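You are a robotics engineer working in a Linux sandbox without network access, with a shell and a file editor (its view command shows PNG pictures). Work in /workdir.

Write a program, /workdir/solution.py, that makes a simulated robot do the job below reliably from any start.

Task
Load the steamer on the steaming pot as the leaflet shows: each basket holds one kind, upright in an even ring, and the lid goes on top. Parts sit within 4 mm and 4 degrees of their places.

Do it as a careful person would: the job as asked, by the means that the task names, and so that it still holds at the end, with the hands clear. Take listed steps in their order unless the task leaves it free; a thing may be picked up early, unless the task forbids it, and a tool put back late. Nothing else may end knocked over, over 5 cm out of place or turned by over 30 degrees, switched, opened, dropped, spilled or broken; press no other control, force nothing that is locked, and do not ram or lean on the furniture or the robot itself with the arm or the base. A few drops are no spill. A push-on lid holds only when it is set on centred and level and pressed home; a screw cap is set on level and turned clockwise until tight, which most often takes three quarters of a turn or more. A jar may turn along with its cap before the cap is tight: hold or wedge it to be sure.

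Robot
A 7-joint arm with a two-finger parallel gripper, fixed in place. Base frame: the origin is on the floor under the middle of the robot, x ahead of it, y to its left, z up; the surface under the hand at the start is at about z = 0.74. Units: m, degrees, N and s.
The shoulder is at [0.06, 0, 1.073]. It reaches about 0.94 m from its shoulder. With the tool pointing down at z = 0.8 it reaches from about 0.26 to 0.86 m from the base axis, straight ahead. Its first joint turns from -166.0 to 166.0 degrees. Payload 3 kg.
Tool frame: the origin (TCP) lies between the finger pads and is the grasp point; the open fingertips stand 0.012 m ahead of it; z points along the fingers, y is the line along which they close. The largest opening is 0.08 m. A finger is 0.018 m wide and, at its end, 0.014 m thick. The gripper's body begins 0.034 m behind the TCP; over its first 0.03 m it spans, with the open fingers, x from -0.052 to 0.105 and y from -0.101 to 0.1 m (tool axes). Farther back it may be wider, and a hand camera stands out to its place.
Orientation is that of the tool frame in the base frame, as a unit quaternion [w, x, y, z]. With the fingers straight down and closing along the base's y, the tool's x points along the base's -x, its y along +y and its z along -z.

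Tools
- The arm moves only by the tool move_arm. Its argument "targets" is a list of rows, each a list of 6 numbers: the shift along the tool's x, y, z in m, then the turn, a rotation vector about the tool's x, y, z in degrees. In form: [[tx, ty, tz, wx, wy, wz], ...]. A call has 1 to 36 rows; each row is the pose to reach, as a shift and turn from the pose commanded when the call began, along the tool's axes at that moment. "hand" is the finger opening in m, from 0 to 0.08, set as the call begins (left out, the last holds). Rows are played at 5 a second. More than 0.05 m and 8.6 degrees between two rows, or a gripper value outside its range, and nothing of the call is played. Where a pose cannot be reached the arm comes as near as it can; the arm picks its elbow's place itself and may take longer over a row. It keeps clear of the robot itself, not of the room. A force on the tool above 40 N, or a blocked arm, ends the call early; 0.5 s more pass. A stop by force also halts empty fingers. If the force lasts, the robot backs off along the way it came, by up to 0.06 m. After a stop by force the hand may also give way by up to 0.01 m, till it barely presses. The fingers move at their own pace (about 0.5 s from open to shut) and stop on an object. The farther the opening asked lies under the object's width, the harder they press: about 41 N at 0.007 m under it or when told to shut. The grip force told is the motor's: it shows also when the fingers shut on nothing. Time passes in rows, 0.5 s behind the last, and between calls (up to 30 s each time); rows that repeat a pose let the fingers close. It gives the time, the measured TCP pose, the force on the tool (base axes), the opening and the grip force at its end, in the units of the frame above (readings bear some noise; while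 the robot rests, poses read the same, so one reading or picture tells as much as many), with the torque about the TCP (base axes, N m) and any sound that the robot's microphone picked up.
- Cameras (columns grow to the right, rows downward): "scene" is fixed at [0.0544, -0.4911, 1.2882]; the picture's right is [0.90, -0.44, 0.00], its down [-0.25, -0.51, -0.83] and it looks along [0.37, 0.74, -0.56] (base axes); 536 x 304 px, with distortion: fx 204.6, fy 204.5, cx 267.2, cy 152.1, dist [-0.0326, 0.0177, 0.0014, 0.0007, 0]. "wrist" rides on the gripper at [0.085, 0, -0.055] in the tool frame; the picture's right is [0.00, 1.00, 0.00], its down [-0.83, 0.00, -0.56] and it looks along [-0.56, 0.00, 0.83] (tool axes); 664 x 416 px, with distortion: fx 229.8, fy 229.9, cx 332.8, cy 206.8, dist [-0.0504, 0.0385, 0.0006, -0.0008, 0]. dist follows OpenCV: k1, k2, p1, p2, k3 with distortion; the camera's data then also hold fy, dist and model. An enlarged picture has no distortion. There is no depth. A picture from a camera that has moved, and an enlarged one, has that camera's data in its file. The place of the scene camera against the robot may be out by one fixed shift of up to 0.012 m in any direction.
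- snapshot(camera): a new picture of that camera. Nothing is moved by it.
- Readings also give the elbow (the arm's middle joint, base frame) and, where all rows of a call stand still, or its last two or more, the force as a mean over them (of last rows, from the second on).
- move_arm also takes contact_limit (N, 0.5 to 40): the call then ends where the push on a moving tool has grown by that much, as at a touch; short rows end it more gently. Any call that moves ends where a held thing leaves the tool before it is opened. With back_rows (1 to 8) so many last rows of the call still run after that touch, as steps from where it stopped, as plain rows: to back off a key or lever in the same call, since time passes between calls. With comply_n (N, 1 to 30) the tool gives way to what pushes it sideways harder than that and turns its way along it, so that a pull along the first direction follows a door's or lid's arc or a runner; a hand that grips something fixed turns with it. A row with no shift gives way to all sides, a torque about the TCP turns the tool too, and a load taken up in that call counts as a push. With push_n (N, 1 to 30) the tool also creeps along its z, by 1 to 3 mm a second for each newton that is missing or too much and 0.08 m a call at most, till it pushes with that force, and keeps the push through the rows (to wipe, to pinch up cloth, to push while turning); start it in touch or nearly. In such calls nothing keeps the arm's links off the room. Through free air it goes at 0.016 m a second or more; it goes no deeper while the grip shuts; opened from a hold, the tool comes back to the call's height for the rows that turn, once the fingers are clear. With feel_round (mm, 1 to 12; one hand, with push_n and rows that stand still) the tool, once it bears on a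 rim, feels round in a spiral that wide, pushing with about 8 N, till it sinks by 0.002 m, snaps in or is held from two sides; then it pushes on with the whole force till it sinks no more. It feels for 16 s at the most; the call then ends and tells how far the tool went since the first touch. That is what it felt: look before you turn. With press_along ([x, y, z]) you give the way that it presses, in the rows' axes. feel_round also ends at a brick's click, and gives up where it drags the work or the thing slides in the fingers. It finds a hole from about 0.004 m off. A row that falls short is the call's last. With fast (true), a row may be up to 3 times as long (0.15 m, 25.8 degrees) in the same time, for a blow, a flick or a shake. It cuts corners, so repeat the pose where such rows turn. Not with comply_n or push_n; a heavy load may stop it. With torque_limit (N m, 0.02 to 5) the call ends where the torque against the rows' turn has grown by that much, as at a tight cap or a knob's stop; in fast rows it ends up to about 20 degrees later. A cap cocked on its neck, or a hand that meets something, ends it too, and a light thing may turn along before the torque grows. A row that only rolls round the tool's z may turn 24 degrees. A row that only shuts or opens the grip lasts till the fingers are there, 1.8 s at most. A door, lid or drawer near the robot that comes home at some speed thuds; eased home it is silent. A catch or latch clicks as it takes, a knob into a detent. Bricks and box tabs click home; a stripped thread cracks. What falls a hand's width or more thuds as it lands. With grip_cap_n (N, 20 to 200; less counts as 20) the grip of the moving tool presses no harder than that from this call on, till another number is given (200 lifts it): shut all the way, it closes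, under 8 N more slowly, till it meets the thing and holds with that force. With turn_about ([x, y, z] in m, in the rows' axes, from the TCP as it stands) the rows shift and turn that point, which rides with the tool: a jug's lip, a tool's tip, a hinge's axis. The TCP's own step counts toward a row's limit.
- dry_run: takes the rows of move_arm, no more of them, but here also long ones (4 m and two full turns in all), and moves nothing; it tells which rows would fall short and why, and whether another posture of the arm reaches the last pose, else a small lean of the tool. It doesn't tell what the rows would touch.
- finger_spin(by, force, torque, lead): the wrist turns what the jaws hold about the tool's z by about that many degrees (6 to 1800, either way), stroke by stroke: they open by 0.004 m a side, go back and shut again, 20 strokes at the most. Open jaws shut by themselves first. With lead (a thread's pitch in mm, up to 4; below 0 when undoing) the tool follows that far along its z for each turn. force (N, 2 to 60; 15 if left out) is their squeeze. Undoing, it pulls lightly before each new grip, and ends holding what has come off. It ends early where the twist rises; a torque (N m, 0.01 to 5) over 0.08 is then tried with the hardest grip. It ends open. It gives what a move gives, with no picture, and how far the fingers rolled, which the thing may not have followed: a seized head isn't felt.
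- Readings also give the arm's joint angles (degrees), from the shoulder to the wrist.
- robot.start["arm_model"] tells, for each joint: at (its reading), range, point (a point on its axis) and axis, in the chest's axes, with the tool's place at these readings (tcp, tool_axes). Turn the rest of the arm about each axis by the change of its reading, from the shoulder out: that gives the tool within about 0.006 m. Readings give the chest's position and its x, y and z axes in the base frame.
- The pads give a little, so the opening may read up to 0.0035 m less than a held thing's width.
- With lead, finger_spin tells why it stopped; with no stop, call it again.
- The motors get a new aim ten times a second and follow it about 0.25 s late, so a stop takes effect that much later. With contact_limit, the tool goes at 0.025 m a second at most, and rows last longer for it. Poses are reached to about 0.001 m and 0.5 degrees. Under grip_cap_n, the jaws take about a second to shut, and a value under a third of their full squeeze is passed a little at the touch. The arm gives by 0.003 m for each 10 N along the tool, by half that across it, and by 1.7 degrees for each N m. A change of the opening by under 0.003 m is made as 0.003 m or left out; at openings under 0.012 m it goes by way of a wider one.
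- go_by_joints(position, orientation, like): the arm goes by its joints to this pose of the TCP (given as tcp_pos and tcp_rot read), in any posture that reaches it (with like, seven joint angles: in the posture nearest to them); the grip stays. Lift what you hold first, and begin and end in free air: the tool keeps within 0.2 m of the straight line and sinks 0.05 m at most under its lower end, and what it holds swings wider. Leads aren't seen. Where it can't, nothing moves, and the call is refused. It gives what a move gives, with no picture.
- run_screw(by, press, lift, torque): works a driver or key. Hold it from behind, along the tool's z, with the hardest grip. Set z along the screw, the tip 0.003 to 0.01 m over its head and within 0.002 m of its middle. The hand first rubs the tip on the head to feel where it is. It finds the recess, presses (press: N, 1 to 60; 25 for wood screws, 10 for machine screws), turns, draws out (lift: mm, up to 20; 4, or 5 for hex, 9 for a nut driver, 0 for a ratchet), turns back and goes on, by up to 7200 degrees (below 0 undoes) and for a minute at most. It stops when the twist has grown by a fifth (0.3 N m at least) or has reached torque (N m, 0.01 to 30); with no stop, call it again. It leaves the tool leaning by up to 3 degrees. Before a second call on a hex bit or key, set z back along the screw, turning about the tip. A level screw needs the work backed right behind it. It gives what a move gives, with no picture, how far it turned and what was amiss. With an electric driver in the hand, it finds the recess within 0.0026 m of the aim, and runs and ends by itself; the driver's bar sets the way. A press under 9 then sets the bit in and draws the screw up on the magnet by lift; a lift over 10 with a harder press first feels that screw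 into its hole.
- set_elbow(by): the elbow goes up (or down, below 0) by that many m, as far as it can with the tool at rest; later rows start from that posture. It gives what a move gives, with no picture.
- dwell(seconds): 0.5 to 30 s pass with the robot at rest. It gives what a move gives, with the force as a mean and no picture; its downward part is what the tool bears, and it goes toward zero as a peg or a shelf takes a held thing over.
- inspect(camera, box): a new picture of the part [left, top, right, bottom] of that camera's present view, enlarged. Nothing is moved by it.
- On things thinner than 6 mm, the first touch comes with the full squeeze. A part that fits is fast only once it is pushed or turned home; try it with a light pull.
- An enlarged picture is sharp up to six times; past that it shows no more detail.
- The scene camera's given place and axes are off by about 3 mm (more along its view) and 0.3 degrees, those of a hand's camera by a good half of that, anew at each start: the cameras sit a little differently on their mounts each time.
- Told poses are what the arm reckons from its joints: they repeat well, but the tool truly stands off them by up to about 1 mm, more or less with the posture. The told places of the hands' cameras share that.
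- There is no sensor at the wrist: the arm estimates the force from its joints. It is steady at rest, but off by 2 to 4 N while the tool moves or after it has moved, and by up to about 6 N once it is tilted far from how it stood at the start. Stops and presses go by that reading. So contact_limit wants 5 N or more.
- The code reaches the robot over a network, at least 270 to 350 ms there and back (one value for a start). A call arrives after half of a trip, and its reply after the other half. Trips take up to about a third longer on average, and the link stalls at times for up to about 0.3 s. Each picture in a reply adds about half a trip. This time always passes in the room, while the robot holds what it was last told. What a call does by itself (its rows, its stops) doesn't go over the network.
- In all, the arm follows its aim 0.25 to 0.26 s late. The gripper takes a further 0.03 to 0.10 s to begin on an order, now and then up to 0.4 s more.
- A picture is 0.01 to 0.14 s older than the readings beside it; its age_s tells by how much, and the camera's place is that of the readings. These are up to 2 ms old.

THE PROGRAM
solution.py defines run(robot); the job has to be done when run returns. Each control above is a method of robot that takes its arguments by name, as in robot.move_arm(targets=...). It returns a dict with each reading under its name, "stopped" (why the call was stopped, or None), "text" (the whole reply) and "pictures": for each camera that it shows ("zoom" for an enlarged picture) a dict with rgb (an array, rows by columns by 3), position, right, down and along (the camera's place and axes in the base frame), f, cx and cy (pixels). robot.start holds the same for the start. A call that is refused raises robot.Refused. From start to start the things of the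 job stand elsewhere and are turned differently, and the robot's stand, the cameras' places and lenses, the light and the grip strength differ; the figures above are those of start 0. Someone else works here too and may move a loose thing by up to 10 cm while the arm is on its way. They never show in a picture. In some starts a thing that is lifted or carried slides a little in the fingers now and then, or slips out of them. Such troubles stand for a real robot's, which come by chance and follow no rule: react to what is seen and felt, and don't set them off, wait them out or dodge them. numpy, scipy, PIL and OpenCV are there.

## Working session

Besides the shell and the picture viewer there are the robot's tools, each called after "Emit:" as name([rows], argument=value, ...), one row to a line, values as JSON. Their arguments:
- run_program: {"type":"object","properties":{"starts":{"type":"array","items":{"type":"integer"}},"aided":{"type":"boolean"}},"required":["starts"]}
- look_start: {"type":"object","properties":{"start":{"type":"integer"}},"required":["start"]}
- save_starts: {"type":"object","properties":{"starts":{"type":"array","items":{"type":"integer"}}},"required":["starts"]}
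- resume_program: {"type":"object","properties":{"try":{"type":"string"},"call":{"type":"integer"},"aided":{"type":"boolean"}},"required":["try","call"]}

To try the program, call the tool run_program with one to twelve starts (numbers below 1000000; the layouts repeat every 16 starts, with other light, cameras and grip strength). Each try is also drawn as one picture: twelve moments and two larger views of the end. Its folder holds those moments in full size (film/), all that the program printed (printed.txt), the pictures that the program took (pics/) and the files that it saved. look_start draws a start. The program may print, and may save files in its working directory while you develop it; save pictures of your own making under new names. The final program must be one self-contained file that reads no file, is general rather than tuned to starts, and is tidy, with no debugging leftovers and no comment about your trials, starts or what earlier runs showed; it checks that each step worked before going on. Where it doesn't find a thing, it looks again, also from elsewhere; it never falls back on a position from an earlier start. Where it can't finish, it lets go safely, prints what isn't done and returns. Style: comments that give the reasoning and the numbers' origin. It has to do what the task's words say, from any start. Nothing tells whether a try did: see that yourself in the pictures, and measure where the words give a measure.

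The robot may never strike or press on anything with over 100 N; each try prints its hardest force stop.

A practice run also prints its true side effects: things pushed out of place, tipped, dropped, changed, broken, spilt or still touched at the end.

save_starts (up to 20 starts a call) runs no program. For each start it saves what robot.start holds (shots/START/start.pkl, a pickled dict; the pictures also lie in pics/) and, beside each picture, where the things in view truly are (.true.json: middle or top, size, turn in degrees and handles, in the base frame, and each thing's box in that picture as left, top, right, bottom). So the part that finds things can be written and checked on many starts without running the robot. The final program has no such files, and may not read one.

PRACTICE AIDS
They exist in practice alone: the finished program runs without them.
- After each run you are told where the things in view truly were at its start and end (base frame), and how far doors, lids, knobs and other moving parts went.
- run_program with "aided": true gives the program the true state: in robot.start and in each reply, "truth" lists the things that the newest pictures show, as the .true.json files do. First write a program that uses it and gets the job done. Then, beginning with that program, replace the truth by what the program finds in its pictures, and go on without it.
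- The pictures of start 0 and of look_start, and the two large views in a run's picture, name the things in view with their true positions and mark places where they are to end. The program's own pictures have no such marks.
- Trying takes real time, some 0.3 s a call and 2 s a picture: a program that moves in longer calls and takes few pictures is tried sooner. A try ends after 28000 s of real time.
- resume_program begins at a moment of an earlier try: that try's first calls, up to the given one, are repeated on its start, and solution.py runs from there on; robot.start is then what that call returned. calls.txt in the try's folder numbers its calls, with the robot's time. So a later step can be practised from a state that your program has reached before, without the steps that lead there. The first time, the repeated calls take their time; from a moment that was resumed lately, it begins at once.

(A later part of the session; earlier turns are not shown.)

View /workdir/runs/002_start1/pics/000_wrist.png

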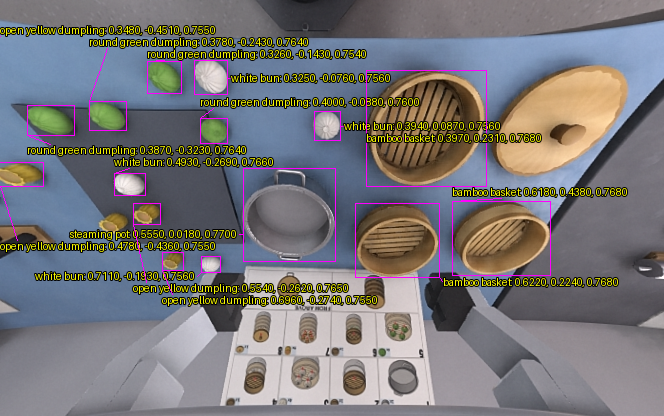

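View /workdir/runs/002_start1/pics/000_scene.png

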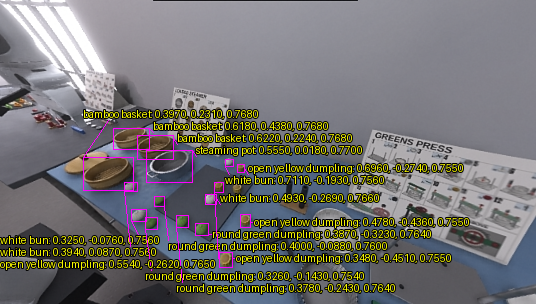

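```bash
cd /workdir; mkdir -p work; cat > work/mont.py <<'E'
import pickle, numpy as np, cv2
for cam in ['wrist','scene']:
    ims=[pickle.load(open(f'shots/{i}/start.pkl','rb'))['pictures'][cam]['rgb'] for i in range(16)]
    print([im.shape for im in ims])
    for part in range(2):
        sub=[cv2.resize(im,(664,416) if cam=='wrist' else (670,380)) for im in ims[part*8:part*8+8]]
        m=np.vstack([np.hstack(sub[r*2:r*2+2]) for r in range(4)])
        cv2.imwrite(f'work/m_{cam}{part}.png',m[:,:,::-1])
E
python3 work/mont.py
python3 - <<'E'
import json,pickle
for i in range(16):
    d=pickle.load(open(f'/workdir/shots/{i}/start.pkl','rb'))
    T={}
    for c in ['scene','wrist']:
        for t in json.load(open(f'/workdir/shots/{i}/pics/000_{c}.true.json'))['things']:
            T[(t['name'],tuple(t['centre']))]=t
    print('== start',i,d['tcp_pos'],d['tcp_rot'],d['chest position'],d['pictures']['scene']['position'],d['pictures']['scene']['f'],d['pictures']['wrist']['f'])
    for k in sorted(T):
        t=T[k]; print('   ',t['name'],t['centre'],t['size'],t['yaw'],t['tilt'],t['foot_top_z'], {a:b for a,b in t.items() if a not in ('name','centre','size','yaw','tilt','foot_top_z','box')} or '')
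E
```

```text
[(416, 664, 3), (416, 664, 3), (416, 664, 3), (416, 664, 3), (416, 664, 3), (416, 664, 3), (416, 664, 3), (416, 664, 3), (416, 664, 3), (416, 664, 3), (416, 664, 3), (416, 664, 3), (416, 664, 3), (416, 664, 3), (416, 664, 3), (416, 664, 3)]
[(304, 536, 3), (304, 536, 3), (304, 536, 3), (304, 536, 3), (304, 536, 3), (304, 536, 3), (304, 536, 3), (304, 536, 3), (304, 536, 3), (304, 536, 3), (304, 536, 3), (304, 536, 3), (304, 536, 3), (304, 536, 3), (304, 536, 3), (304, 536, 3)]
== start 0 [0.4374, -0.2237, 1.0723] [-0.001, 0.0, 1.0, 0.001] [-0.0001, -0.0, 1.0731] [ 0.0544 -0.4911  1.2882] 204.6 229.8
    bamboo basket [0.45, 0.225, 0.768] [0.158, 0.158, 0.056] -10.0 0 [0.74, 0.796] 
    bamboo basket [0.65, 0.23, 0.768] [0.158, 0.158, 0.056] -93.0 0 [0.74, 0.796] 
    bamboo basket [0.75, 0.429, 0.768] [0.158, 0.158, 0.056] -103.0 0 [0.74, 0.796] 
    open yellow dumpling [0.431, -0.349, 0.765] [0.031, 0.031, 0.031] 13.0 0 [0.75, 0.781] 
    open yellow dumpling [0.727, 0.06, 0.755] [0.031, 0.031, 0.031] 168.0 0 [0.74, 0.771] 
    open yellow dumpling [0.74, -0.198, 0.756] [0.031, 0.031, 0.031] 91.0 90 [0.734, 0.777] 
    open yellow dumpling [0.769, -0.273, 0.755] [0.031, 0.031, 0.031] -147.0 0 [0.74, 0.771] 
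    round green dumpling [0.374, -0.155, 0.754] [0.038, 0.038, 0.029] 163.0 0 [0.74, 0.769] 
    round green dumpling [0.459, -0.152, 0.764] [0.038, 0.038, 0.029] -125.0 0 [0.75, 0.779] 
    round green dumpling [0.506, -0.403, 0.754] [0.038, 0.038, 0.029] 149.0 0 [0.74, 0.769] 
    round green dumpling [0.611, -0.109, 0.764] [0.038, 0.038, 0.029] 98.0 0 [0.75, 0.779] 
    steaming pot [0.58, 0.03, 0.77] [0.164, 0.212, 0.06] -90.0 0 [0.74, 0.8] 
    white bun [0.417, 0.045, 0.756] [0.042, 0.042, 0.032] 104.0 0 [0.74, 0.772] 
    white bun [0.637, -0.334, 0.766] [0.042, 0.042, 0.032] -18.0 0 [0.75, 0.782] 
    white bun [0.702, -0.085, 0.762] [0.042, 0.042, 0.032] -111.0 39 [0.733, 0.79] 
    white bun [0.84, -0.243, 0.756] [0.042, 0.042, 0.032] -92.0 0 [0.74, 0.772] 
== start 1 [0.3817, 0.0989, 1.0699] [0.001, 0.0, 1.0, 0.001] [-0.0001, 0.0001, 1.073] [ 0.2286 -0.6458  1.2877] 168.9 229.8
    bamboo basket [0.397, 0.231, 0.768] [0.158, 0.158, 0.056] -9.0 0 [0.74, 0.796] 
    bamboo basket [0.618, 0.438, 0.768] [0.158, 0.158, 0.056] -22.0 0 [0.74, 0.796] 
    bamboo basket [0.622, 0.224, 0.768] [0.158, 0.158, 0.056] -85.0 0 [0.74, 0.796] 
    open yellow dumpling [0.348, -0.451, 0.755] [0.031, 0.031, 0.031] -154.0 0 [0.74, 0.771] 
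    open yellow dumpling [0.478, -0.436, 0.755] [0.031, 0.031, 0.031] -162.0 0 [0.74, 0.771] 
    open yellow dumpling [0.554, -0.262, 0.765] [0.031, 0.031, 0.031] 27.0 0 [0.75, 0.781] 
    open yellow dumpling [0.696, -0.274, 0.755] [0.031, 0.031, 0.031] -153.0 0 [0.74, 0.771] 
    round green dumpling [0.326, -0.143, 0.754] [0.038, 0.038, 0.029] -106.0 0 [0.74, 0.769] 
    round green dumpling [0.378, -0.243, 0.764] [0.038, 0.038, 0.029] -9.0 0 [0.75, 0.779] 
    round green dumpling [0.387, -0.323, 0.764] [0.038, 0.038, 0.029] 129.0 0 [0.75, 0.779] 
    round green dumpling [0.4, -0.088, 0.76] [0.038, 0.038, 0.029] -12.0 37 [0.734, 0.785] 
    steaming pot [0.555, 0.018, 0.77] [0.164, 0.212, 0.06] -96.0 0 [0.74, 0.8] 
    white bun [0.325, -0.076, 0.756] [0.042, 0.042, 0.032] 165.0 0 [0.74, 0.772] 
    white bun [0.394, 0.087, 0.756] [0.042, 0.042, 0.032] -113.0 0 [0.74, 0.772] 
    white bun [0.493, -0.269, 0.766] [0.042, 0.042, 0.032] -13.0 0 [0.75, 0.782] 
    white bun [0.711, -0.193, 0.756] [0.042, 0.042, 0.032] 13.0 0 [0.74, 0.772] 
== start 2 [0.4269, 0.256, 1.0204] [0.001, -0.001, 1.0, 0.0] [0.0, 0.0, 1.0728] [0.0506 0.6454 1.4439] 194.4 229.8
    bamboo basket [0.126, 0.517, 0.768] [0.158, 0.158, 0.056] 32.0 0 [0.74, 0.796] 
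    bamboo basket [0.131, 0.816, 0.768] [0.158, 0.158, 0.056] 42.0 0 [0.74, 0.796] 
    bamboo basket [0.253, 0.666, 0.768] [0.158, 0.158, 0.056] -48.0 0 [0.74, 0.796] 
    open yellow dumpling [0.378, 0.179, 0.755] [0.031, 0.031, 0.031] 156.0 0 [0.74, 0.771] 
    open yellow dumpling [0.402, 0.326, 0.765] [0.031, 0.031, 0.031] -84.0 0 [0.75, 0.781] 
    open yellow dumpling [0.556, 0.424, 0.765] [0.031, 0.031, 0.031] -90.0 0 [0.75, 0.781] 
    open yellow dumpling [0.694, 0.302, 0.765] [0.031, 0.031, 0.031] 57.0 0 [0.75, 0.781] 
    round green dumpling [0.189, 0.358, 0.754] [0.038, 0.038, 0.029] 44.0 0 [0.74, 0.769] 
    round green dumpling [0.528, 0.124, 0.764] [0.038, 0.038, 0.029] 60.0 0 [0.75, 0.779] 
    round green dumpling [0.633, 0.206, 0.764] [0.038, 0.038, 0.029] -104.0 0 [0.75, 0.779] 
    round green dumpling [0.76, 0.226, 0.754] [0.038, 0.038, 0.029] -146.0 0 [0.74, 0.769] 
    steaming pot [0.346, 0.449, 0.77] [0.164, 0.212, 0.06] -43.0 0 [0.74, 0.8] 
    white bun [0.319, 0.217, 0.756] [0.042, 0.042, 0.032] -160.0 0 [0.74, 0.772] 
    white bun [0.449, 0.265, 0.766] [0.042, 0.042, 0.032] -85.0 0 [0.75, 0.782] 
    white bun [0.481, 0.193, 0.766] [0.042, 0.042, 0.032] -109.0 0 [0.75, 0.782] 
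    white bun [0.506, 0.362, 0.766] [0.042, 0.042, 0.032] 23.0 0 [0.75, 0.782] 
== start 3 [0.094, 0.3806, 1.0069] [0.0, 0.0, 1.0, 0.0] [-0.0001, -0.0, 1.0729] [0.0556 0.5038 1.4451] 174.4 229.8
    bamboo basket [0.187, 0.518, 0.768] [0.158, 0.158, 0.056] 36.0 0 [0.74, 0.796] 
    bamboo basket [0.225, 0.848, 0.768] [0.158, 0.158, 0.056] 102.0 0 [0.74, 0.796] 
    bamboo basket [0.33, 0.65, 0.768] [0.158, 0.158, 0.056] -43.0 0 [0.74, 0.796] 
    open yellow dumpling [0.471, 0.123, 0.755] [0.031, 0.031, 0.031] -61.0 0 [0.74, 0.771] 
    open yellow dumpling [0.632, 0.029, 0.755] [0.031, 0.031, 0.031] 153.0 0 [0.74, 0.771] 
    open yellow dumpling [0.687, 0.324, 0.765] [0.031, 0.031, 0.031] -103.0 0 [0.75, 0.781] 
    open yellow dumpling [0.704, 0.261, 0.765] [0.031, 0.031, 0.031] 2.0 0 [0.75, 0.781] 
    round green dumpling [0.433, 0.274, 0.764] [0.038, 0.038, 0.029] -79.0 0 [0.75, 0.779] 
    round green dumpling [0.503, 0.346, 0.764] [0.038, 0.038, 0.029] -89.0 0 [0.75, 0.779] 
    round green dumpling [0.765, 0.459, 0.754] [0.038, 0.038, 0.029] -162.0 0 [0.74, 0.769] 
    round green dumpling [0.843, 0.226, 0.754] [0.038, 0.038, 0.029] -165.0 0 [0.74, 0.769] 
    steaming pot [0.432, 0.476, 0.77] [0.164, 0.212, 0.06] -45.0 0 [0.74, 0.8] 
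    white bun [0.596, 0.404, 0.766] [0.042, 0.042, 0.032] -51.0 0 [0.75, 0.782] 
    white bun [0.618, 0.198, 0.766] [0.042, 0.042, 0.032] 75.0 0 [0.75, 0.782] 
    white bun [0.701, 0.08, 0.756] [0.042, 0.042, 0.032] -48.0 0 [0.74, 0.772] 
    white bun [0.707, 0.164, 0.761] [0.042, 0.042, 0.032] -65.0 27 [0.735, 0.787] 
== start 4 [0.1965, 0.3634, 1.0529] [0.0, 0.0, 1.0, 0.0] [-0.0002, -0.0001, 1.0729] [0.3977 0.4986 1.2833] 166.1 229.8
    bamboo basket [0.075, 0.482, 0.768] [0.158, 0.158, 0.056] 34.0 0 [0.74, 0.796] 
    bamboo basket [0.181, 0.852, 0.768] [0.158, 0.158, 0.056] 25.0 0 [0.74, 0.796] 
    bamboo basket [0.243, 0.593, 0.768] [0.158, 0.158, 0.056] -48.0 0 [0.74, 0.796] 
    open yellow dumpling [0.313, 0.141, 0.755] [0.031, 0.031, 0.031] 67.0 0 [0.74, 0.771] 
    open yellow dumpling [0.452, 0.108, 0.765] [0.031, 0.031, 0.031] -50.0 0 [0.75, 0.781] 
    open yellow dumpling [0.543, 0.184, 0.765] [0.031, 0.031, 0.031] 170.0 0 [0.75, 0.781] 
    open yellow dumpling [0.673, 0.434, 0.755] [0.031, 0.031, 0.031] 30.0 0 [0.74, 0.771] 
    round green dumpling [0.182, 0.324, 0.754] [0.038, 0.038, 0.029] -52.0 0 [0.74, 0.769] 
    round green dumpling [0.358, 0.192, 0.764] [0.038, 0.038, 0.029] -138.0 0 [0.75, 0.779] 
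    round green dumpling [0.556, 0.318, 0.764] [0.038, 0.038, 0.029] 80.0 0 [0.75, 0.779] 
    round green dumpling [0.62, 0.252, 0.764] [0.038, 0.038, 0.029] 94.0 0 [0.75, 0.779] 
    steaming pot [0.321, 0.399, 0.77] [0.164, 0.212, 0.06] -46.0 0 [0.74, 0.8] 
    white bun [0.261, 0.219, 0.756] [0.042, 0.042, 0.032] -43.0 0 [0.74, 0.772] 
    white bun [0.37, 0.112, 0.756] [0.042, 0.042, 0.032] -57.0 0 [0.74, 0.772] 
    white bun [0.41, 0.057, 0.756] [0.042, 0.042, 0.032] -23.0 0 [0.74, 0.772] 
    white bun [0.48, 0.275, 0.766] [0.042, 0.042, 0.032] -102.0 0 [0.75, 0.782] 
== start 5 [0.448, 0.303, 1.0206] [0.0, 0.0, 1.0, 0.0] [-0.0, -0.0, 1.0731] [ 0.4039 -0.4925  1.4465] 214.8 229.8
    bamboo basket [0.127, 0.445, 0.768] [0.158, 0.158, 0.056] 41.0 0 [0.74, 0.796] 
    bamboo basket [0.133, 0.809, 0.768] [0.158, 0.158, 0.056] 26.0 0 [0.74, 0.796] 
    bamboo basket [0.246, 0.588, 0.768] [0.158, 0.158, 0.056] -46.0 0 [0.74, 0.796] 
    open yellow dumpling [0.411, 0.038, 0.755] [0.031, 0.031, 0.031] -158.0 0 [0.74, 0.771] 
    open yellow dumpling [0.473, 0.376, 0.755] [0.031, 0.031, 0.031] -130.0 90 [0.736, 0.774] 
    open yellow dumpling [0.592, 0.319, 0.765] [0.031, 0.031, 0.031] -173.0 0 [0.75, 0.781] 
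    open yellow dumpling [0.758, 0.17, 0.755] [0.031, 0.031, 0.031] 115.0 0 [0.74, 0.771] 
    round green dumpling [0.193, 0.32, 0.754] [0.038, 0.038, 0.029] 27.0 0 [0.74, 0.769] 
    round green dumpling [0.364, 0.206, 0.764] [0.038, 0.038, 0.029] -64.0 0 [0.75, 0.779] 
    round green dumpling [0.472, 0.097, 0.764] [0.038, 0.038, 0.029] 18.0 0 [0.75, 0.779] 
    round green dumpling [0.482, 0.264, 0.764] [0.038, 0.038, 0.029] -140.0 0 [0.75, 0.779] 
    steaming pot [0.351, 0.384, 0.77] [0.164, 0.212, 0.06] -48.0 0 [0.74, 0.8] 
    white bun [0.268, 0.218, 0.756] [0.042, 0.042, 0.032] -159.0 0 [0.74, 0.772] 
    white bun [0.606, 0.226, 0.766] [0.042, 0.042, 0.032] 119.0 0 [0.75, 0.782] 
    white bun [0.656, 0.175, 0.766] [0.042, 0.042, 0.032] 163.0 0 [0.75, 0.782] 
    white bun [0.693, 0.331, 0.756] [0.042, 0.042, 0.032] 91.0 0 [0.74, 0.772] 
== start 6 [0.4737, 0.0454, 1.0016] [0.001, 0.001, 1.0, 0.0] [-0.0001, -0.0001, 1.073] [0.0565 0.6489 1.2849] 166.1 229.8
    bamboo basket [0.23, 0.746, 0.768] [0.158, 0.158, 0.056] -5.0 0 [0.74, 0.796] 
    bamboo basket [0.249, 0.468, 0.768] [0.158, 0.158, 0.056] 45.0 0 [0.74, 0.796] 
    bamboo basket [0.364, 0.612, 0.768] [0.158, 0.158, 0.056] -45.0 0 [0.74, 0.796] 
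    open yellow dumpling [0.356, 0.218, 0.755] [0.031, 0.031, 0.031] 150.0 0 [0.74, 0.771] 
    open yellow dumpling [0.454, 0.235, 0.765] [0.031, 0.031, 0.031] 60.0 0 [0.75, 0.781] 
    open yellow dumpling [0.498, 0.26, 0.765] [0.031, 0.031, 0.031] 54.0 0 [0.75, 0.781] 
    open yellow dumpling [0.537, 0.371, 0.755] [0.031, 0.031, 0.031] -135.0 90 [0.733, 0.777] 
    round green dumpling [0.488, 0.13, 0.754] [0.038, 0.038, 0.029] 76.0 0 [0.74, 0.769] 
    round green dumpling [0.551, 0.226, 0.764] [0.038, 0.038, 0.029] -179.0 0 [0.75, 0.779] 
    round green dumpling [0.672, 0.105, 0.764] [0.038, 0.038, 0.029] 130.0 0 [0.75, 0.779] 
    round green dumpling [0.851, 0.329, 0.754] [0.038, 0.038, 0.029] 141.0 0 [0.74, 0.769] 
    steaming pot [0.461, 0.425, 0.77] [0.164, 0.212, 0.06] -46.0 0 [0.74, 0.8] 
    white bun [0.332, 0.325, 0.756] [0.042, 0.042, 0.032] -114.0 0 [0.74, 0.772] 
    white bun [0.433, 0.173, 0.756] [0.042, 0.042, 0.032] 60.0 0 [0.74, 0.772] 
    white bun [0.622, 0.193, 0.766] [0.042, 0.042, 0.032] 75.0 0 [0.75, 0.782] 
    white bun [0.757, 0.427, 0.756] [0.042, 0.042, 0.032] 63.0 0 [0.74, 0.772] 
== start 7 [0.3838, 0.2971, 1.0331] [0.001, 0.0, 1.0, 0.001] [-0.0, 0.0, 1.073] [0.4016 0.6484 1.4431] 206.5 229.8
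    bamboo basket [0.261, 0.442, 0.768] [0.158, 0.158, 0.056] 33.0 0 [0.74, 0.796] 
    bamboo basket [0.324, 0.782, 0.768] [0.158, 0.158, 0.056] 118.0 0 [0.74, 0.796] 
    bamboo basket [0.417, 0.58, 0.768] [0.158, 0.158, 0.056] -48.0 0 [0.74, 0.796] 
    open yellow dumpling [0.44, 0.218, 0.755] [0.031, 0.031, 0.031] -135.0 0 [0.74, 0.771] 
    open yellow dumpling [0.532, 0.216, 0.765] [0.031, 0.031, 0.031] 67.0 0 [0.75, 0.781] 
    open yellow dumpling [0.605, 0.27, 0.765] [0.031, 0.031, 0.031] 71.0 0 [0.75, 0.781] 
    open yellow dumpling [0.717, 0.212, 0.765] [0.031, 0.031, 0.031] -21.0 0 [0.75, 0.781] 
    round green dumpling [0.32, 0.286, 0.754] [0.038, 0.038, 0.029] 16.0 0 [0.74, 0.769] 
    round green dumpling [0.605, 0.197, 0.764] [0.038, 0.038, 0.029] -136.0 0 [0.75, 0.779] 
    round green dumpling [0.658, 0.342, 0.764] [0.038, 0.038, 0.029] -161.0 0 [0.75, 0.779] 
    round green dumpling [0.708, -0.023, 0.754] [0.038, 0.038, 0.029] -14.0 0 [0.74, 0.769] 
    steaming pot [0.515, 0.393, 0.77] [0.164, 0.212, 0.06] -54.0 0 [0.74, 0.8] 
    white bun [0.382, 0.245, 0.756] [0.042, 0.042, 0.032] -47.0 0 [0.74, 0.772] 
    white bun [0.684, 0.064, 0.766] [0.042, 0.042, 0.032] -133.0 0 [0.75, 0.782] 
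    white bun [0.814, 0.34, 0.756] [0.042, 0.042, 0.032] 154.0 0 [0.74, 0.772] 
    white bun [0.839, 0.158, 0.762] [0.042, 0.042, 0.032] 5.0 38 [0.731, 0.793] 
== start 8 [-0.1654, -0.4859, 1.0268] [0.0, -0.001, 1.0, 0.001] [-0.0001, -0.0, 1.0729] [ 0.3956 -0.647   1.4442] 200.7 229.8
    bamboo basket [0.537, -0.214, 0.768] [0.158, 0.158, 0.056] -53.0 0 [0.74, 0.796] 
    bamboo basket [0.68, -0.333, 0.768] [0.158, 0.158, 0.056] -134.0 0 [0.74, 0.796] 
    bamboo basket [0.855, -0.198, 0.768] [0.158, 0.158, 0.056] -4.0 0 [0.74, 0.796] 
    open yellow dumpling [0.028, -0.631, 0.755] [0.031, 0.031, 0.031] -28.0 0 [0.74, 0.771] 
    open yellow dumpling [0.136, -0.727, 0.755] [0.031, 0.031, 0.031] -146.0 0 [0.74, 0.771] 
    open yellow dumpling [0.227, -0.44, 0.765] [0.031, 0.031, 0.031] -110.0 0 [0.75, 0.781] 
    open yellow dumpling [0.382, -0.241, 0.755] [0.031, 0.031, 0.031] -141.0 0 [0.74, 0.771] 
    round green dumpling [0.079, -0.518, 0.754] [0.038, 0.038, 0.029] 27.0 0 [0.74, 0.769] 
    round green dumpling [0.269, -0.788, 0.764] [0.038, 0.038, 0.029] 172.0 0 [0.75, 0.779] 
    round green dumpling [0.302, -0.321, 0.754] [0.038, 0.038, 0.029] 16.0 0 [0.74, 0.769] 
    round green dumpling [0.411, -0.784, 0.754] [0.038, 0.038, 0.029] -66.0 0 [0.74, 0.769] 
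    steaming pot [0.463, -0.427, 0.77] [0.164, 0.212, 0.06] -133.0 0 [0.74, 0.8] 
    white bun [0.187, -0.39, 0.756] [0.042, 0.042, 0.032] -98.0 0 [0.74, 0.772] 
    white bun [0.201, -0.684, 0.766] [0.042, 0.042, 0.032] -4.0 0 [0.75, 0.782] 
    white bun [0.311, -0.638, 0.766] [0.042, 0.042, 0.032] 86.0 0 [0.75, 0.782] 
    white bun [0.317, -0.478, 0.766] [0.042, 0.042, 0.032] 1.0 0 [0.75, 0.782] 
== start 9 [0.4247, 0.34, 1.0495] [0.001, 0.0, 1.0, 0.0] [0.0001, 0.0001, 1.0731] [0.0509 0.6446 1.2842] 166.1 229.8
    bamboo basket [0.159, 0.477, 0.768] [0.158, 0.158, 0.056] 35.0 0 [0.74, 0.796] 
    bamboo basket [0.159, 0.766, 0.768] [0.158, 0.158, 0.056] -4.0 0 [0.74, 0.796] 
    bamboo basket [0.293, 0.612, 0.768] [0.158, 0.158, 0.056] -45.0 0 [0.74, 0.796] 
    open yellow dumpling [0.398, 0.235, 0.765] [0.031, 0.031, 0.031] -171.0 0 [0.75, 0.781] 
    open yellow dumpling [0.472, 0.152, 0.765] [0.031, 0.031, 0.031] 162.0 0 [0.75, 0.781] 
    open yellow dumpling [0.568, 0.268, 0.765] [0.031, 0.031, 0.031] 87.0 0 [0.75, 0.781] 
    open yellow dumpling [0.573, 0.074, 0.765] [0.031, 0.031, 0.031] 143.0 0 [0.75, 0.781] 
    round green dumpling [0.208, 0.339, 0.754] [0.038, 0.038, 0.029] -48.0 0 [0.74, 0.769] 
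    round green dumpling [0.42, 0.299, 0.759] [0.038, 0.038, 0.029] 28.0 27 [0.735, 0.783] 
    round green dumpling [0.521, 0.442, 0.753] [0.038, 0.038, 0.029] 11.0 135 [0.724, 0.782] 
    round green dumpling [0.801, 0.212, 0.754] [0.038, 0.038, 0.029] -140.0 0 [0.74, 0.769] 
    steaming pot [0.389, 0.431, 0.77] [0.164, 0.212, 0.06] -45.0 0 [0.74, 0.8] 
    white bun [0.329, 0.206, 0.756] [0.042, 0.042, 0.032] 124.0 0 [0.74, 0.772] 
    white bun [0.492, 0.083, 0.761] [0.042, 0.042, 0.032] 31.0 27 [0.735, 0.787] 
    white bun [0.604, 0.322, 0.766] [0.042, 0.042, 0.032] -76.0 0 [0.75, 0.782] 
    white bun [0.766, 0.332, 0.756] [0.042, 0.042, 0.032] 53.0 0 [0.74, 0.772] 
== start 10 [0.4468, 0.0341, 1.0618] [-0.001, 0.001, 1.0, 0.0] [0.0, 0.0001, 1.0729] [0.2221 0.4982 1.4433] 166.1 229.8
    bamboo basket [0.198, 0.51, 0.768] [0.158, 0.158, 0.056] 33.0 0 [0.74, 0.796] 
    bamboo basket [0.241, 0.843, 0.768] [0.158, 0.158, 0.056] 117.0 0 [0.74, 0.796] 
    bamboo basket [0.329, 0.647, 0.768] [0.158, 0.158, 0.056] -45.0 0 [0.74, 0.796] 
    open yellow dumpling [0.332, 0.377, 0.755] [0.031, 0.031, 0.031] 130.0 0 [0.74, 0.771] 
    open yellow dumpling [0.671, 0.204, 0.765] [0.031, 0.031, 0.031] 152.0 0 [0.75, 0.781] 
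    open yellow dumpling [0.741, 0.132, 0.755] [0.031, 0.031, 0.031] 82.0 0 [0.74, 0.771] 
    open yellow dumpling [0.794, 0.22, 0.755] [0.031, 0.031, 0.031] -133.0 90 [0.736, 0.774] 
    round green dumpling [0.301, 0.318, 0.754] [0.038, 0.038, 0.029] 66.0 0 [0.74, 0.769] 
    round green dumpling [0.408, 0.241, 0.76] [0.038, 0.038, 0.029] 171.0 44 [0.73, 0.789] 
    round green dumpling [0.548, 0.069, 0.754] [0.038, 0.038, 0.029] 29.0 0 [0.74, 0.769] 
    round green dumpling [0.785, 0.474, 0.754] [0.038, 0.038, 0.029] -43.0 0 [0.74, 0.769] 
    steaming pot [0.456, 0.479, 0.77] [0.164, 0.212, 0.06] -45.0 0 [0.74, 0.8] 
    white bun [0.386, 0.176, 0.756] [0.042, 0.042, 0.032] -12.0 0 [0.74, 0.772] 
    white bun [0.459, 0.118, 0.756] [0.042, 0.042, 0.032] -160.0 0 [0.74, 0.772] 
    white bun [0.505, 0.181, 0.766] [0.042, 0.042, 0.032] 64.0 0 [0.75, 0.782] 
    white bun [0.607, 0.304, 0.766] [0.042, 0.042, 0.032] 24.0 0 [0.75, 0.782] 
== start 11 [0.4249, -0.073, 1.0164] [0.0, 0.0, 1.0, 0.0] [0.0, -0.0, 1.073] [0.3945 0.6443 1.286 ] 166.1 229.8
    bamboo basket [0.231, 0.413, 0.768] [0.158, 0.158, 0.056] 42.0 0 [0.74, 0.796] 
    bamboo basket [0.29, 0.743, 0.768] [0.158, 0.158, 0.056] 69.0 0 [0.74, 0.796] 
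    bamboo basket [0.369, 0.533, 0.768] [0.158, 0.158, 0.056] -47.0 0 [0.74, 0.796] 
    open yellow dumpling [0.396, 0.181, 0.755] [0.031, 0.031, 0.031] 5.0 0 [0.74, 0.771] 
    open yellow dumpling [0.536, -0.006, 0.755] [0.031, 0.031, 0.031] 131.0 0 [0.74, 0.771] 
    open yellow dumpling [0.708, -0.051, 0.755] [0.031, 0.031, 0.031] 179.0 0 [0.74, 0.771] 
    open yellow dumpling [0.75, 0.299, 0.755] [0.031, 0.031, 0.031] -56.0 0 [0.74, 0.771] 
    round green dumpling [0.343, 0.235, 0.754] [0.038, 0.038, 0.029] 103.0 0 [0.74, 0.769] 
    round green dumpling [0.68, 0.252, 0.764] [0.038, 0.038, 0.029] 145.0 0 [0.75, 0.779] 
    round green dumpling [0.81, 0.126, 0.759] [0.038, 0.038, 0.029] 179.0 28 [0.734, 0.784] 
    round green dumpling [0.823, 0.315, 0.754] [0.038, 0.038, 0.029] -84.0 0 [0.74, 0.769] 
    steaming pot [0.465, 0.346, 0.77] [0.164, 0.212, 0.06] -42.0 0 [0.74, 0.8] 
    white bun [0.569, 0.13, 0.766] [0.042, 0.042, 0.032] -9.0 0 [0.75, 0.782] 
    white bun [0.655, 0.038, 0.766] [0.042, 0.042, 0.032] -8.0 0 [0.75, 0.782] 
    white bun [0.687, 0.116, 0.766] [0.042, 0.042, 0.032] -88.0 0 [0.75, 0.782] 
    white bun [0.787, 0.053, 0.756] [0.042, 0.042, 0.032] -165.0 0 [0.74, 0.772] 
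== start 12 [0.4245, 0.0766, 1.0685] [-0.001, 0.0, 1.0, -0.001] [-0.0, 0.0002, 1.0729] [0.3974 0.496  1.444 ] 181.9 229.8
    bamboo basket [0.194, 0.513, 0.768] [0.158, 0.158, 0.056] 35.0 0 [0.74, 0.796] 
    bamboo basket [0.235, 0.838, 0.768] [0.158, 0.158, 0.056] 47.0 0 [0.74, 0.796] 
    bamboo basket [0.338, 0.641, 0.768] [0.158, 0.158, 0.056] -40.0 0 [0.74, 0.796] 
    open yellow dumpling [0.439, 0.264, 0.765] [0.031, 0.031, 0.031] 36.0 0 [0.75, 0.781] 
    open yellow dumpling [0.663, 0.375, 0.765] [0.031, 0.031, 0.031] -138.0 0 [0.75, 0.781] 
    open yellow dumpling [0.713, 0.109, 0.755] [0.031, 0.031, 0.031] 41.0 0 [0.74, 0.771] 
    open yellow dumpling [0.759, 0.279, 0.765] [0.031, 0.031, 0.031] -67.0 0 [0.75, 0.781] 
    round green dumpling [0.36, 0.24, 0.754] [0.038, 0.038, 0.029] 142.0 0 [0.74, 0.769] 
    round green dumpling [0.478, 0.308, 0.764] [0.038, 0.038, 0.029] 151.0 0 [0.75, 0.779] 
    round green dumpling [0.53, 0.105, 0.759] [0.038, 0.038, 0.029] 133.0 55 [0.732, 0.787] 
    round green dumpling [0.631, 0.199, 0.764] [0.038, 0.038, 0.029] -91.0 0 [0.75, 0.779] 
    steaming pot [0.439, 0.474, 0.77] [0.164, 0.212, 0.06] -41.0 0 [0.74, 0.8] 
    white bun [0.468, 0.135, 0.756] [0.042, 0.042, 0.032] 29.0 0 [0.74, 0.772] 
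    white bun [0.549, 0.395, 0.766] [0.042, 0.042, 0.032] 16.0 0 [0.75, 0.782] 
    white bun [0.623, 0.08, 0.761] [0.042, 0.042, 0.032] -118.0 26 [0.735, 0.787] 
    white bun [0.76, 0.452, 0.756] [0.042, 0.042, 0.032] -7.0 0 [0.74, 0.772] 
== start 13 [0.4782, 0.0845, 1.0324] [0.001, 0.0, 1.0, 0.0] [-0.0001, -0.0, 1.073] [0.3979 0.6449 1.4443] 227.3 229.8
    bamboo basket [0.122, 0.508, 0.768] [0.158, 0.158, 0.056] 36.0 0 [0.74, 0.796] 
    bamboo basket [0.149, 0.845, 0.768] [0.158, 0.158, 0.056] -19.0 0 [0.74, 0.796] 
    bamboo basket [0.267, 0.639, 0.768] [0.158, 0.158, 0.056] -44.0 0 [0.74, 0.796] 
    open yellow dumpling [0.218, 0.385, 0.755] [0.031, 0.031, 0.031] 77.0 0 [0.74, 0.771] 
    open yellow dumpling [0.285, 0.228, 0.755] [0.031, 0.031, 0.031] -164.0 0 [0.74, 0.771] 
    open yellow dumpling [0.379, 0.257, 0.765] [0.031, 0.031, 0.031] 99.0 0 [0.75, 0.781] 
    open yellow dumpling [0.534, 0.32, 0.765] [0.031, 0.031, 0.031] 93.0 0 [0.75, 0.781] 
    round green dumpling [0.445, 0.351, 0.764] [0.038, 0.038, 0.029] 174.0 0 [0.75, 0.779] 
    round green dumpling [0.482, 0.196, 0.764] [0.038, 0.038, 0.029] -74.0 0 [0.75, 0.779] 
    round green dumpling [0.58, 0.365, 0.764] [0.038, 0.038, 0.029] 73.0 0 [0.75, 0.779] 
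    round green dumpling [0.712, 0.173, 0.754] [0.038, 0.038, 0.029] 50.0 0 [0.74, 0.769] 
    steaming pot [0.357, 0.464, 0.77] [0.164, 0.212, 0.06] -45.0 0 [0.74, 0.8] 
    white bun [0.261, 0.303, 0.756] [0.042, 0.042, 0.032] 10.0 0 [0.74, 0.772] 
    white bun [0.537, 0.24, 0.766] [0.042, 0.042, 0.032] 130.0 0 [0.75, 0.782] 
    white bun [0.686, 0.281, 0.766] [0.042, 0.042, 0.032] -86.0 0 [0.75, 0.782] 
    white bun [0.707, 0.433, 0.756] [0.042, 0.042, 0.032] 7.0 0 [0.74, 0.772] 
== start 14 [0.4546, 0.2358, 1.0677] [0.0, 0.0, 1.0, 0.0] [-0.0, 0.0001, 1.0731] [0.0556 0.5034 1.4449] 178.1 229.8
    bamboo basket [0.195, 0.435, 0.768] [0.158, 0.158, 0.056] 38.0 0 [0.74, 0.796] 
    bamboo basket [0.264, 0.783, 0.768] [0.158, 0.158, 0.056] 133.0 0 [0.74, 0.796] 
    bamboo basket [0.329, 0.576, 0.768] [0.158, 0.158, 0.056] -45.0 0 [0.74, 0.796] 
    open yellow dumpling [0.458, 0.147, 0.765] [0.031, 0.031, 0.031] -139.0 0 [0.75, 0.781] 
    open yellow dumpling [0.668, 0.273, 0.765] [0.031, 0.031, 0.031] 115.0 0 [0.75, 0.781] 
    open yellow dumpling [0.705, 0.009, 0.756] [0.031, 0.031, 0.031] 50.0 90 [0.737, 0.774] 
    open yellow dumpling [0.793, 0.188, 0.765] [0.031, 0.031, 0.031] -33.0 0 [0.75, 0.781] 
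    round green dumpling [0.262, 0.278, 0.754] [0.038, 0.038, 0.029] -58.0 0 [0.74, 0.769] 
    round green dumpling [0.474, 0.053, 0.754] [0.038, 0.038, 0.029] 131.0 0 [0.74, 0.769] 
    round green dumpling [0.525, 0.003, 0.754] [0.038, 0.038, 0.029] 74.0 0 [0.74, 0.769] 
    round green dumpling [0.62, 0.039, 0.764] [0.038, 0.038, 0.029] -141.0 0 [0.75, 0.779] 
    steaming pot [0.457, 0.416, 0.77] [0.164, 0.212, 0.06] 136.0 0 [0.74, 0.8] 
    white bun [0.331, 0.187, 0.756] [0.042, 0.042, 0.032] 99.0 0 [0.74, 0.772] 
    white bun [0.621, 0.328, 0.766] [0.042, 0.042, 0.032] 127.0 0 [0.75, 0.782] 
    white bun [0.704, 0.208, 0.766] [0.042, 0.042, 0.032] 8.0 0 [0.75, 0.782] 
    white bun [0.721, 0.347, 0.756] [0.042, 0.042, 0.032] 63.0 0 [0.74, 0.772] 
== start 15 [0.3971, 0.1037, 1.0593] [0.0, 0.0, 1.0, 0.0] [0.0, 0.0, 1.0731] [0.2251 0.4998 1.444 ] 166.1 229.8
    bamboo basket [0.265, 0.513, 0.768] [0.158, 0.158, 0.056] 35.0 0 [0.74, 0.796] 
    bamboo basket [0.294, 0.834, 0.768] [0.158, 0.158, 0.056] -132.0 0 [0.74, 0.796] 
    bamboo basket [0.404, 0.644, 0.768] [0.158, 0.158, 0.056] -41.0 0 [0.74, 0.796] 
    open yellow dumpling [0.514, 0.166, 0.755] [0.031, 0.031, 0.031] 95.0 0 [0.74, 0.771] 
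    open yellow dumpling [0.624, 0.458, 0.755] [0.031, 0.031, 0.031] 45.0 90 [0.736, 0.774] 
    open yellow dumpling [0.678, 0.161, 0.765] [0.031, 0.031, 0.031] 63.0 0 [0.75, 0.781] 
    open yellow dumpling [0.785, 0.263, 0.765] [0.031, 0.031, 0.031] -27.0 0 [0.75, 0.781] 
    round green dumpling [0.454, 0.238, 0.754] [0.038, 0.038, 0.029] 123.0 0 [0.74, 0.769] 
    round green dumpling [0.57, 0.314, 0.764] [0.038, 0.038, 0.029] -125.0 0 [0.75, 0.779] 
    round green dumpling [0.609, 0.068, 0.754] [0.038, 0.038, 0.029] -47.0 0 [0.74, 0.769] 
    round green dumpling [0.806, 0.345, 0.759] [0.038, 0.038, 0.029] -111.0 28 [0.735, 0.783] 
    steaming pot [0.494, 0.461, 0.77] [0.164, 0.212, 0.06] -42.0 0 [0.74, 0.8] 
    white bun [0.6, 0.251, 0.766] [0.042, 0.042, 0.032] -166.0 0 [0.75, 0.782] 
    white bun [0.668, 0.286, 0.766] [0.042, 0.042, 0.032] -166.0 0 [0.75, 0.782] 
    white bun [0.687, 0.025, 0.756] [0.042, 0.042, 0.032] 12.0 0 [0.74, 0.772] 
    white bun [0.801, 0.132, 0.756] [0.042, 0.042, 0.032] -177.0 0 [0.74, 0.772] 
```

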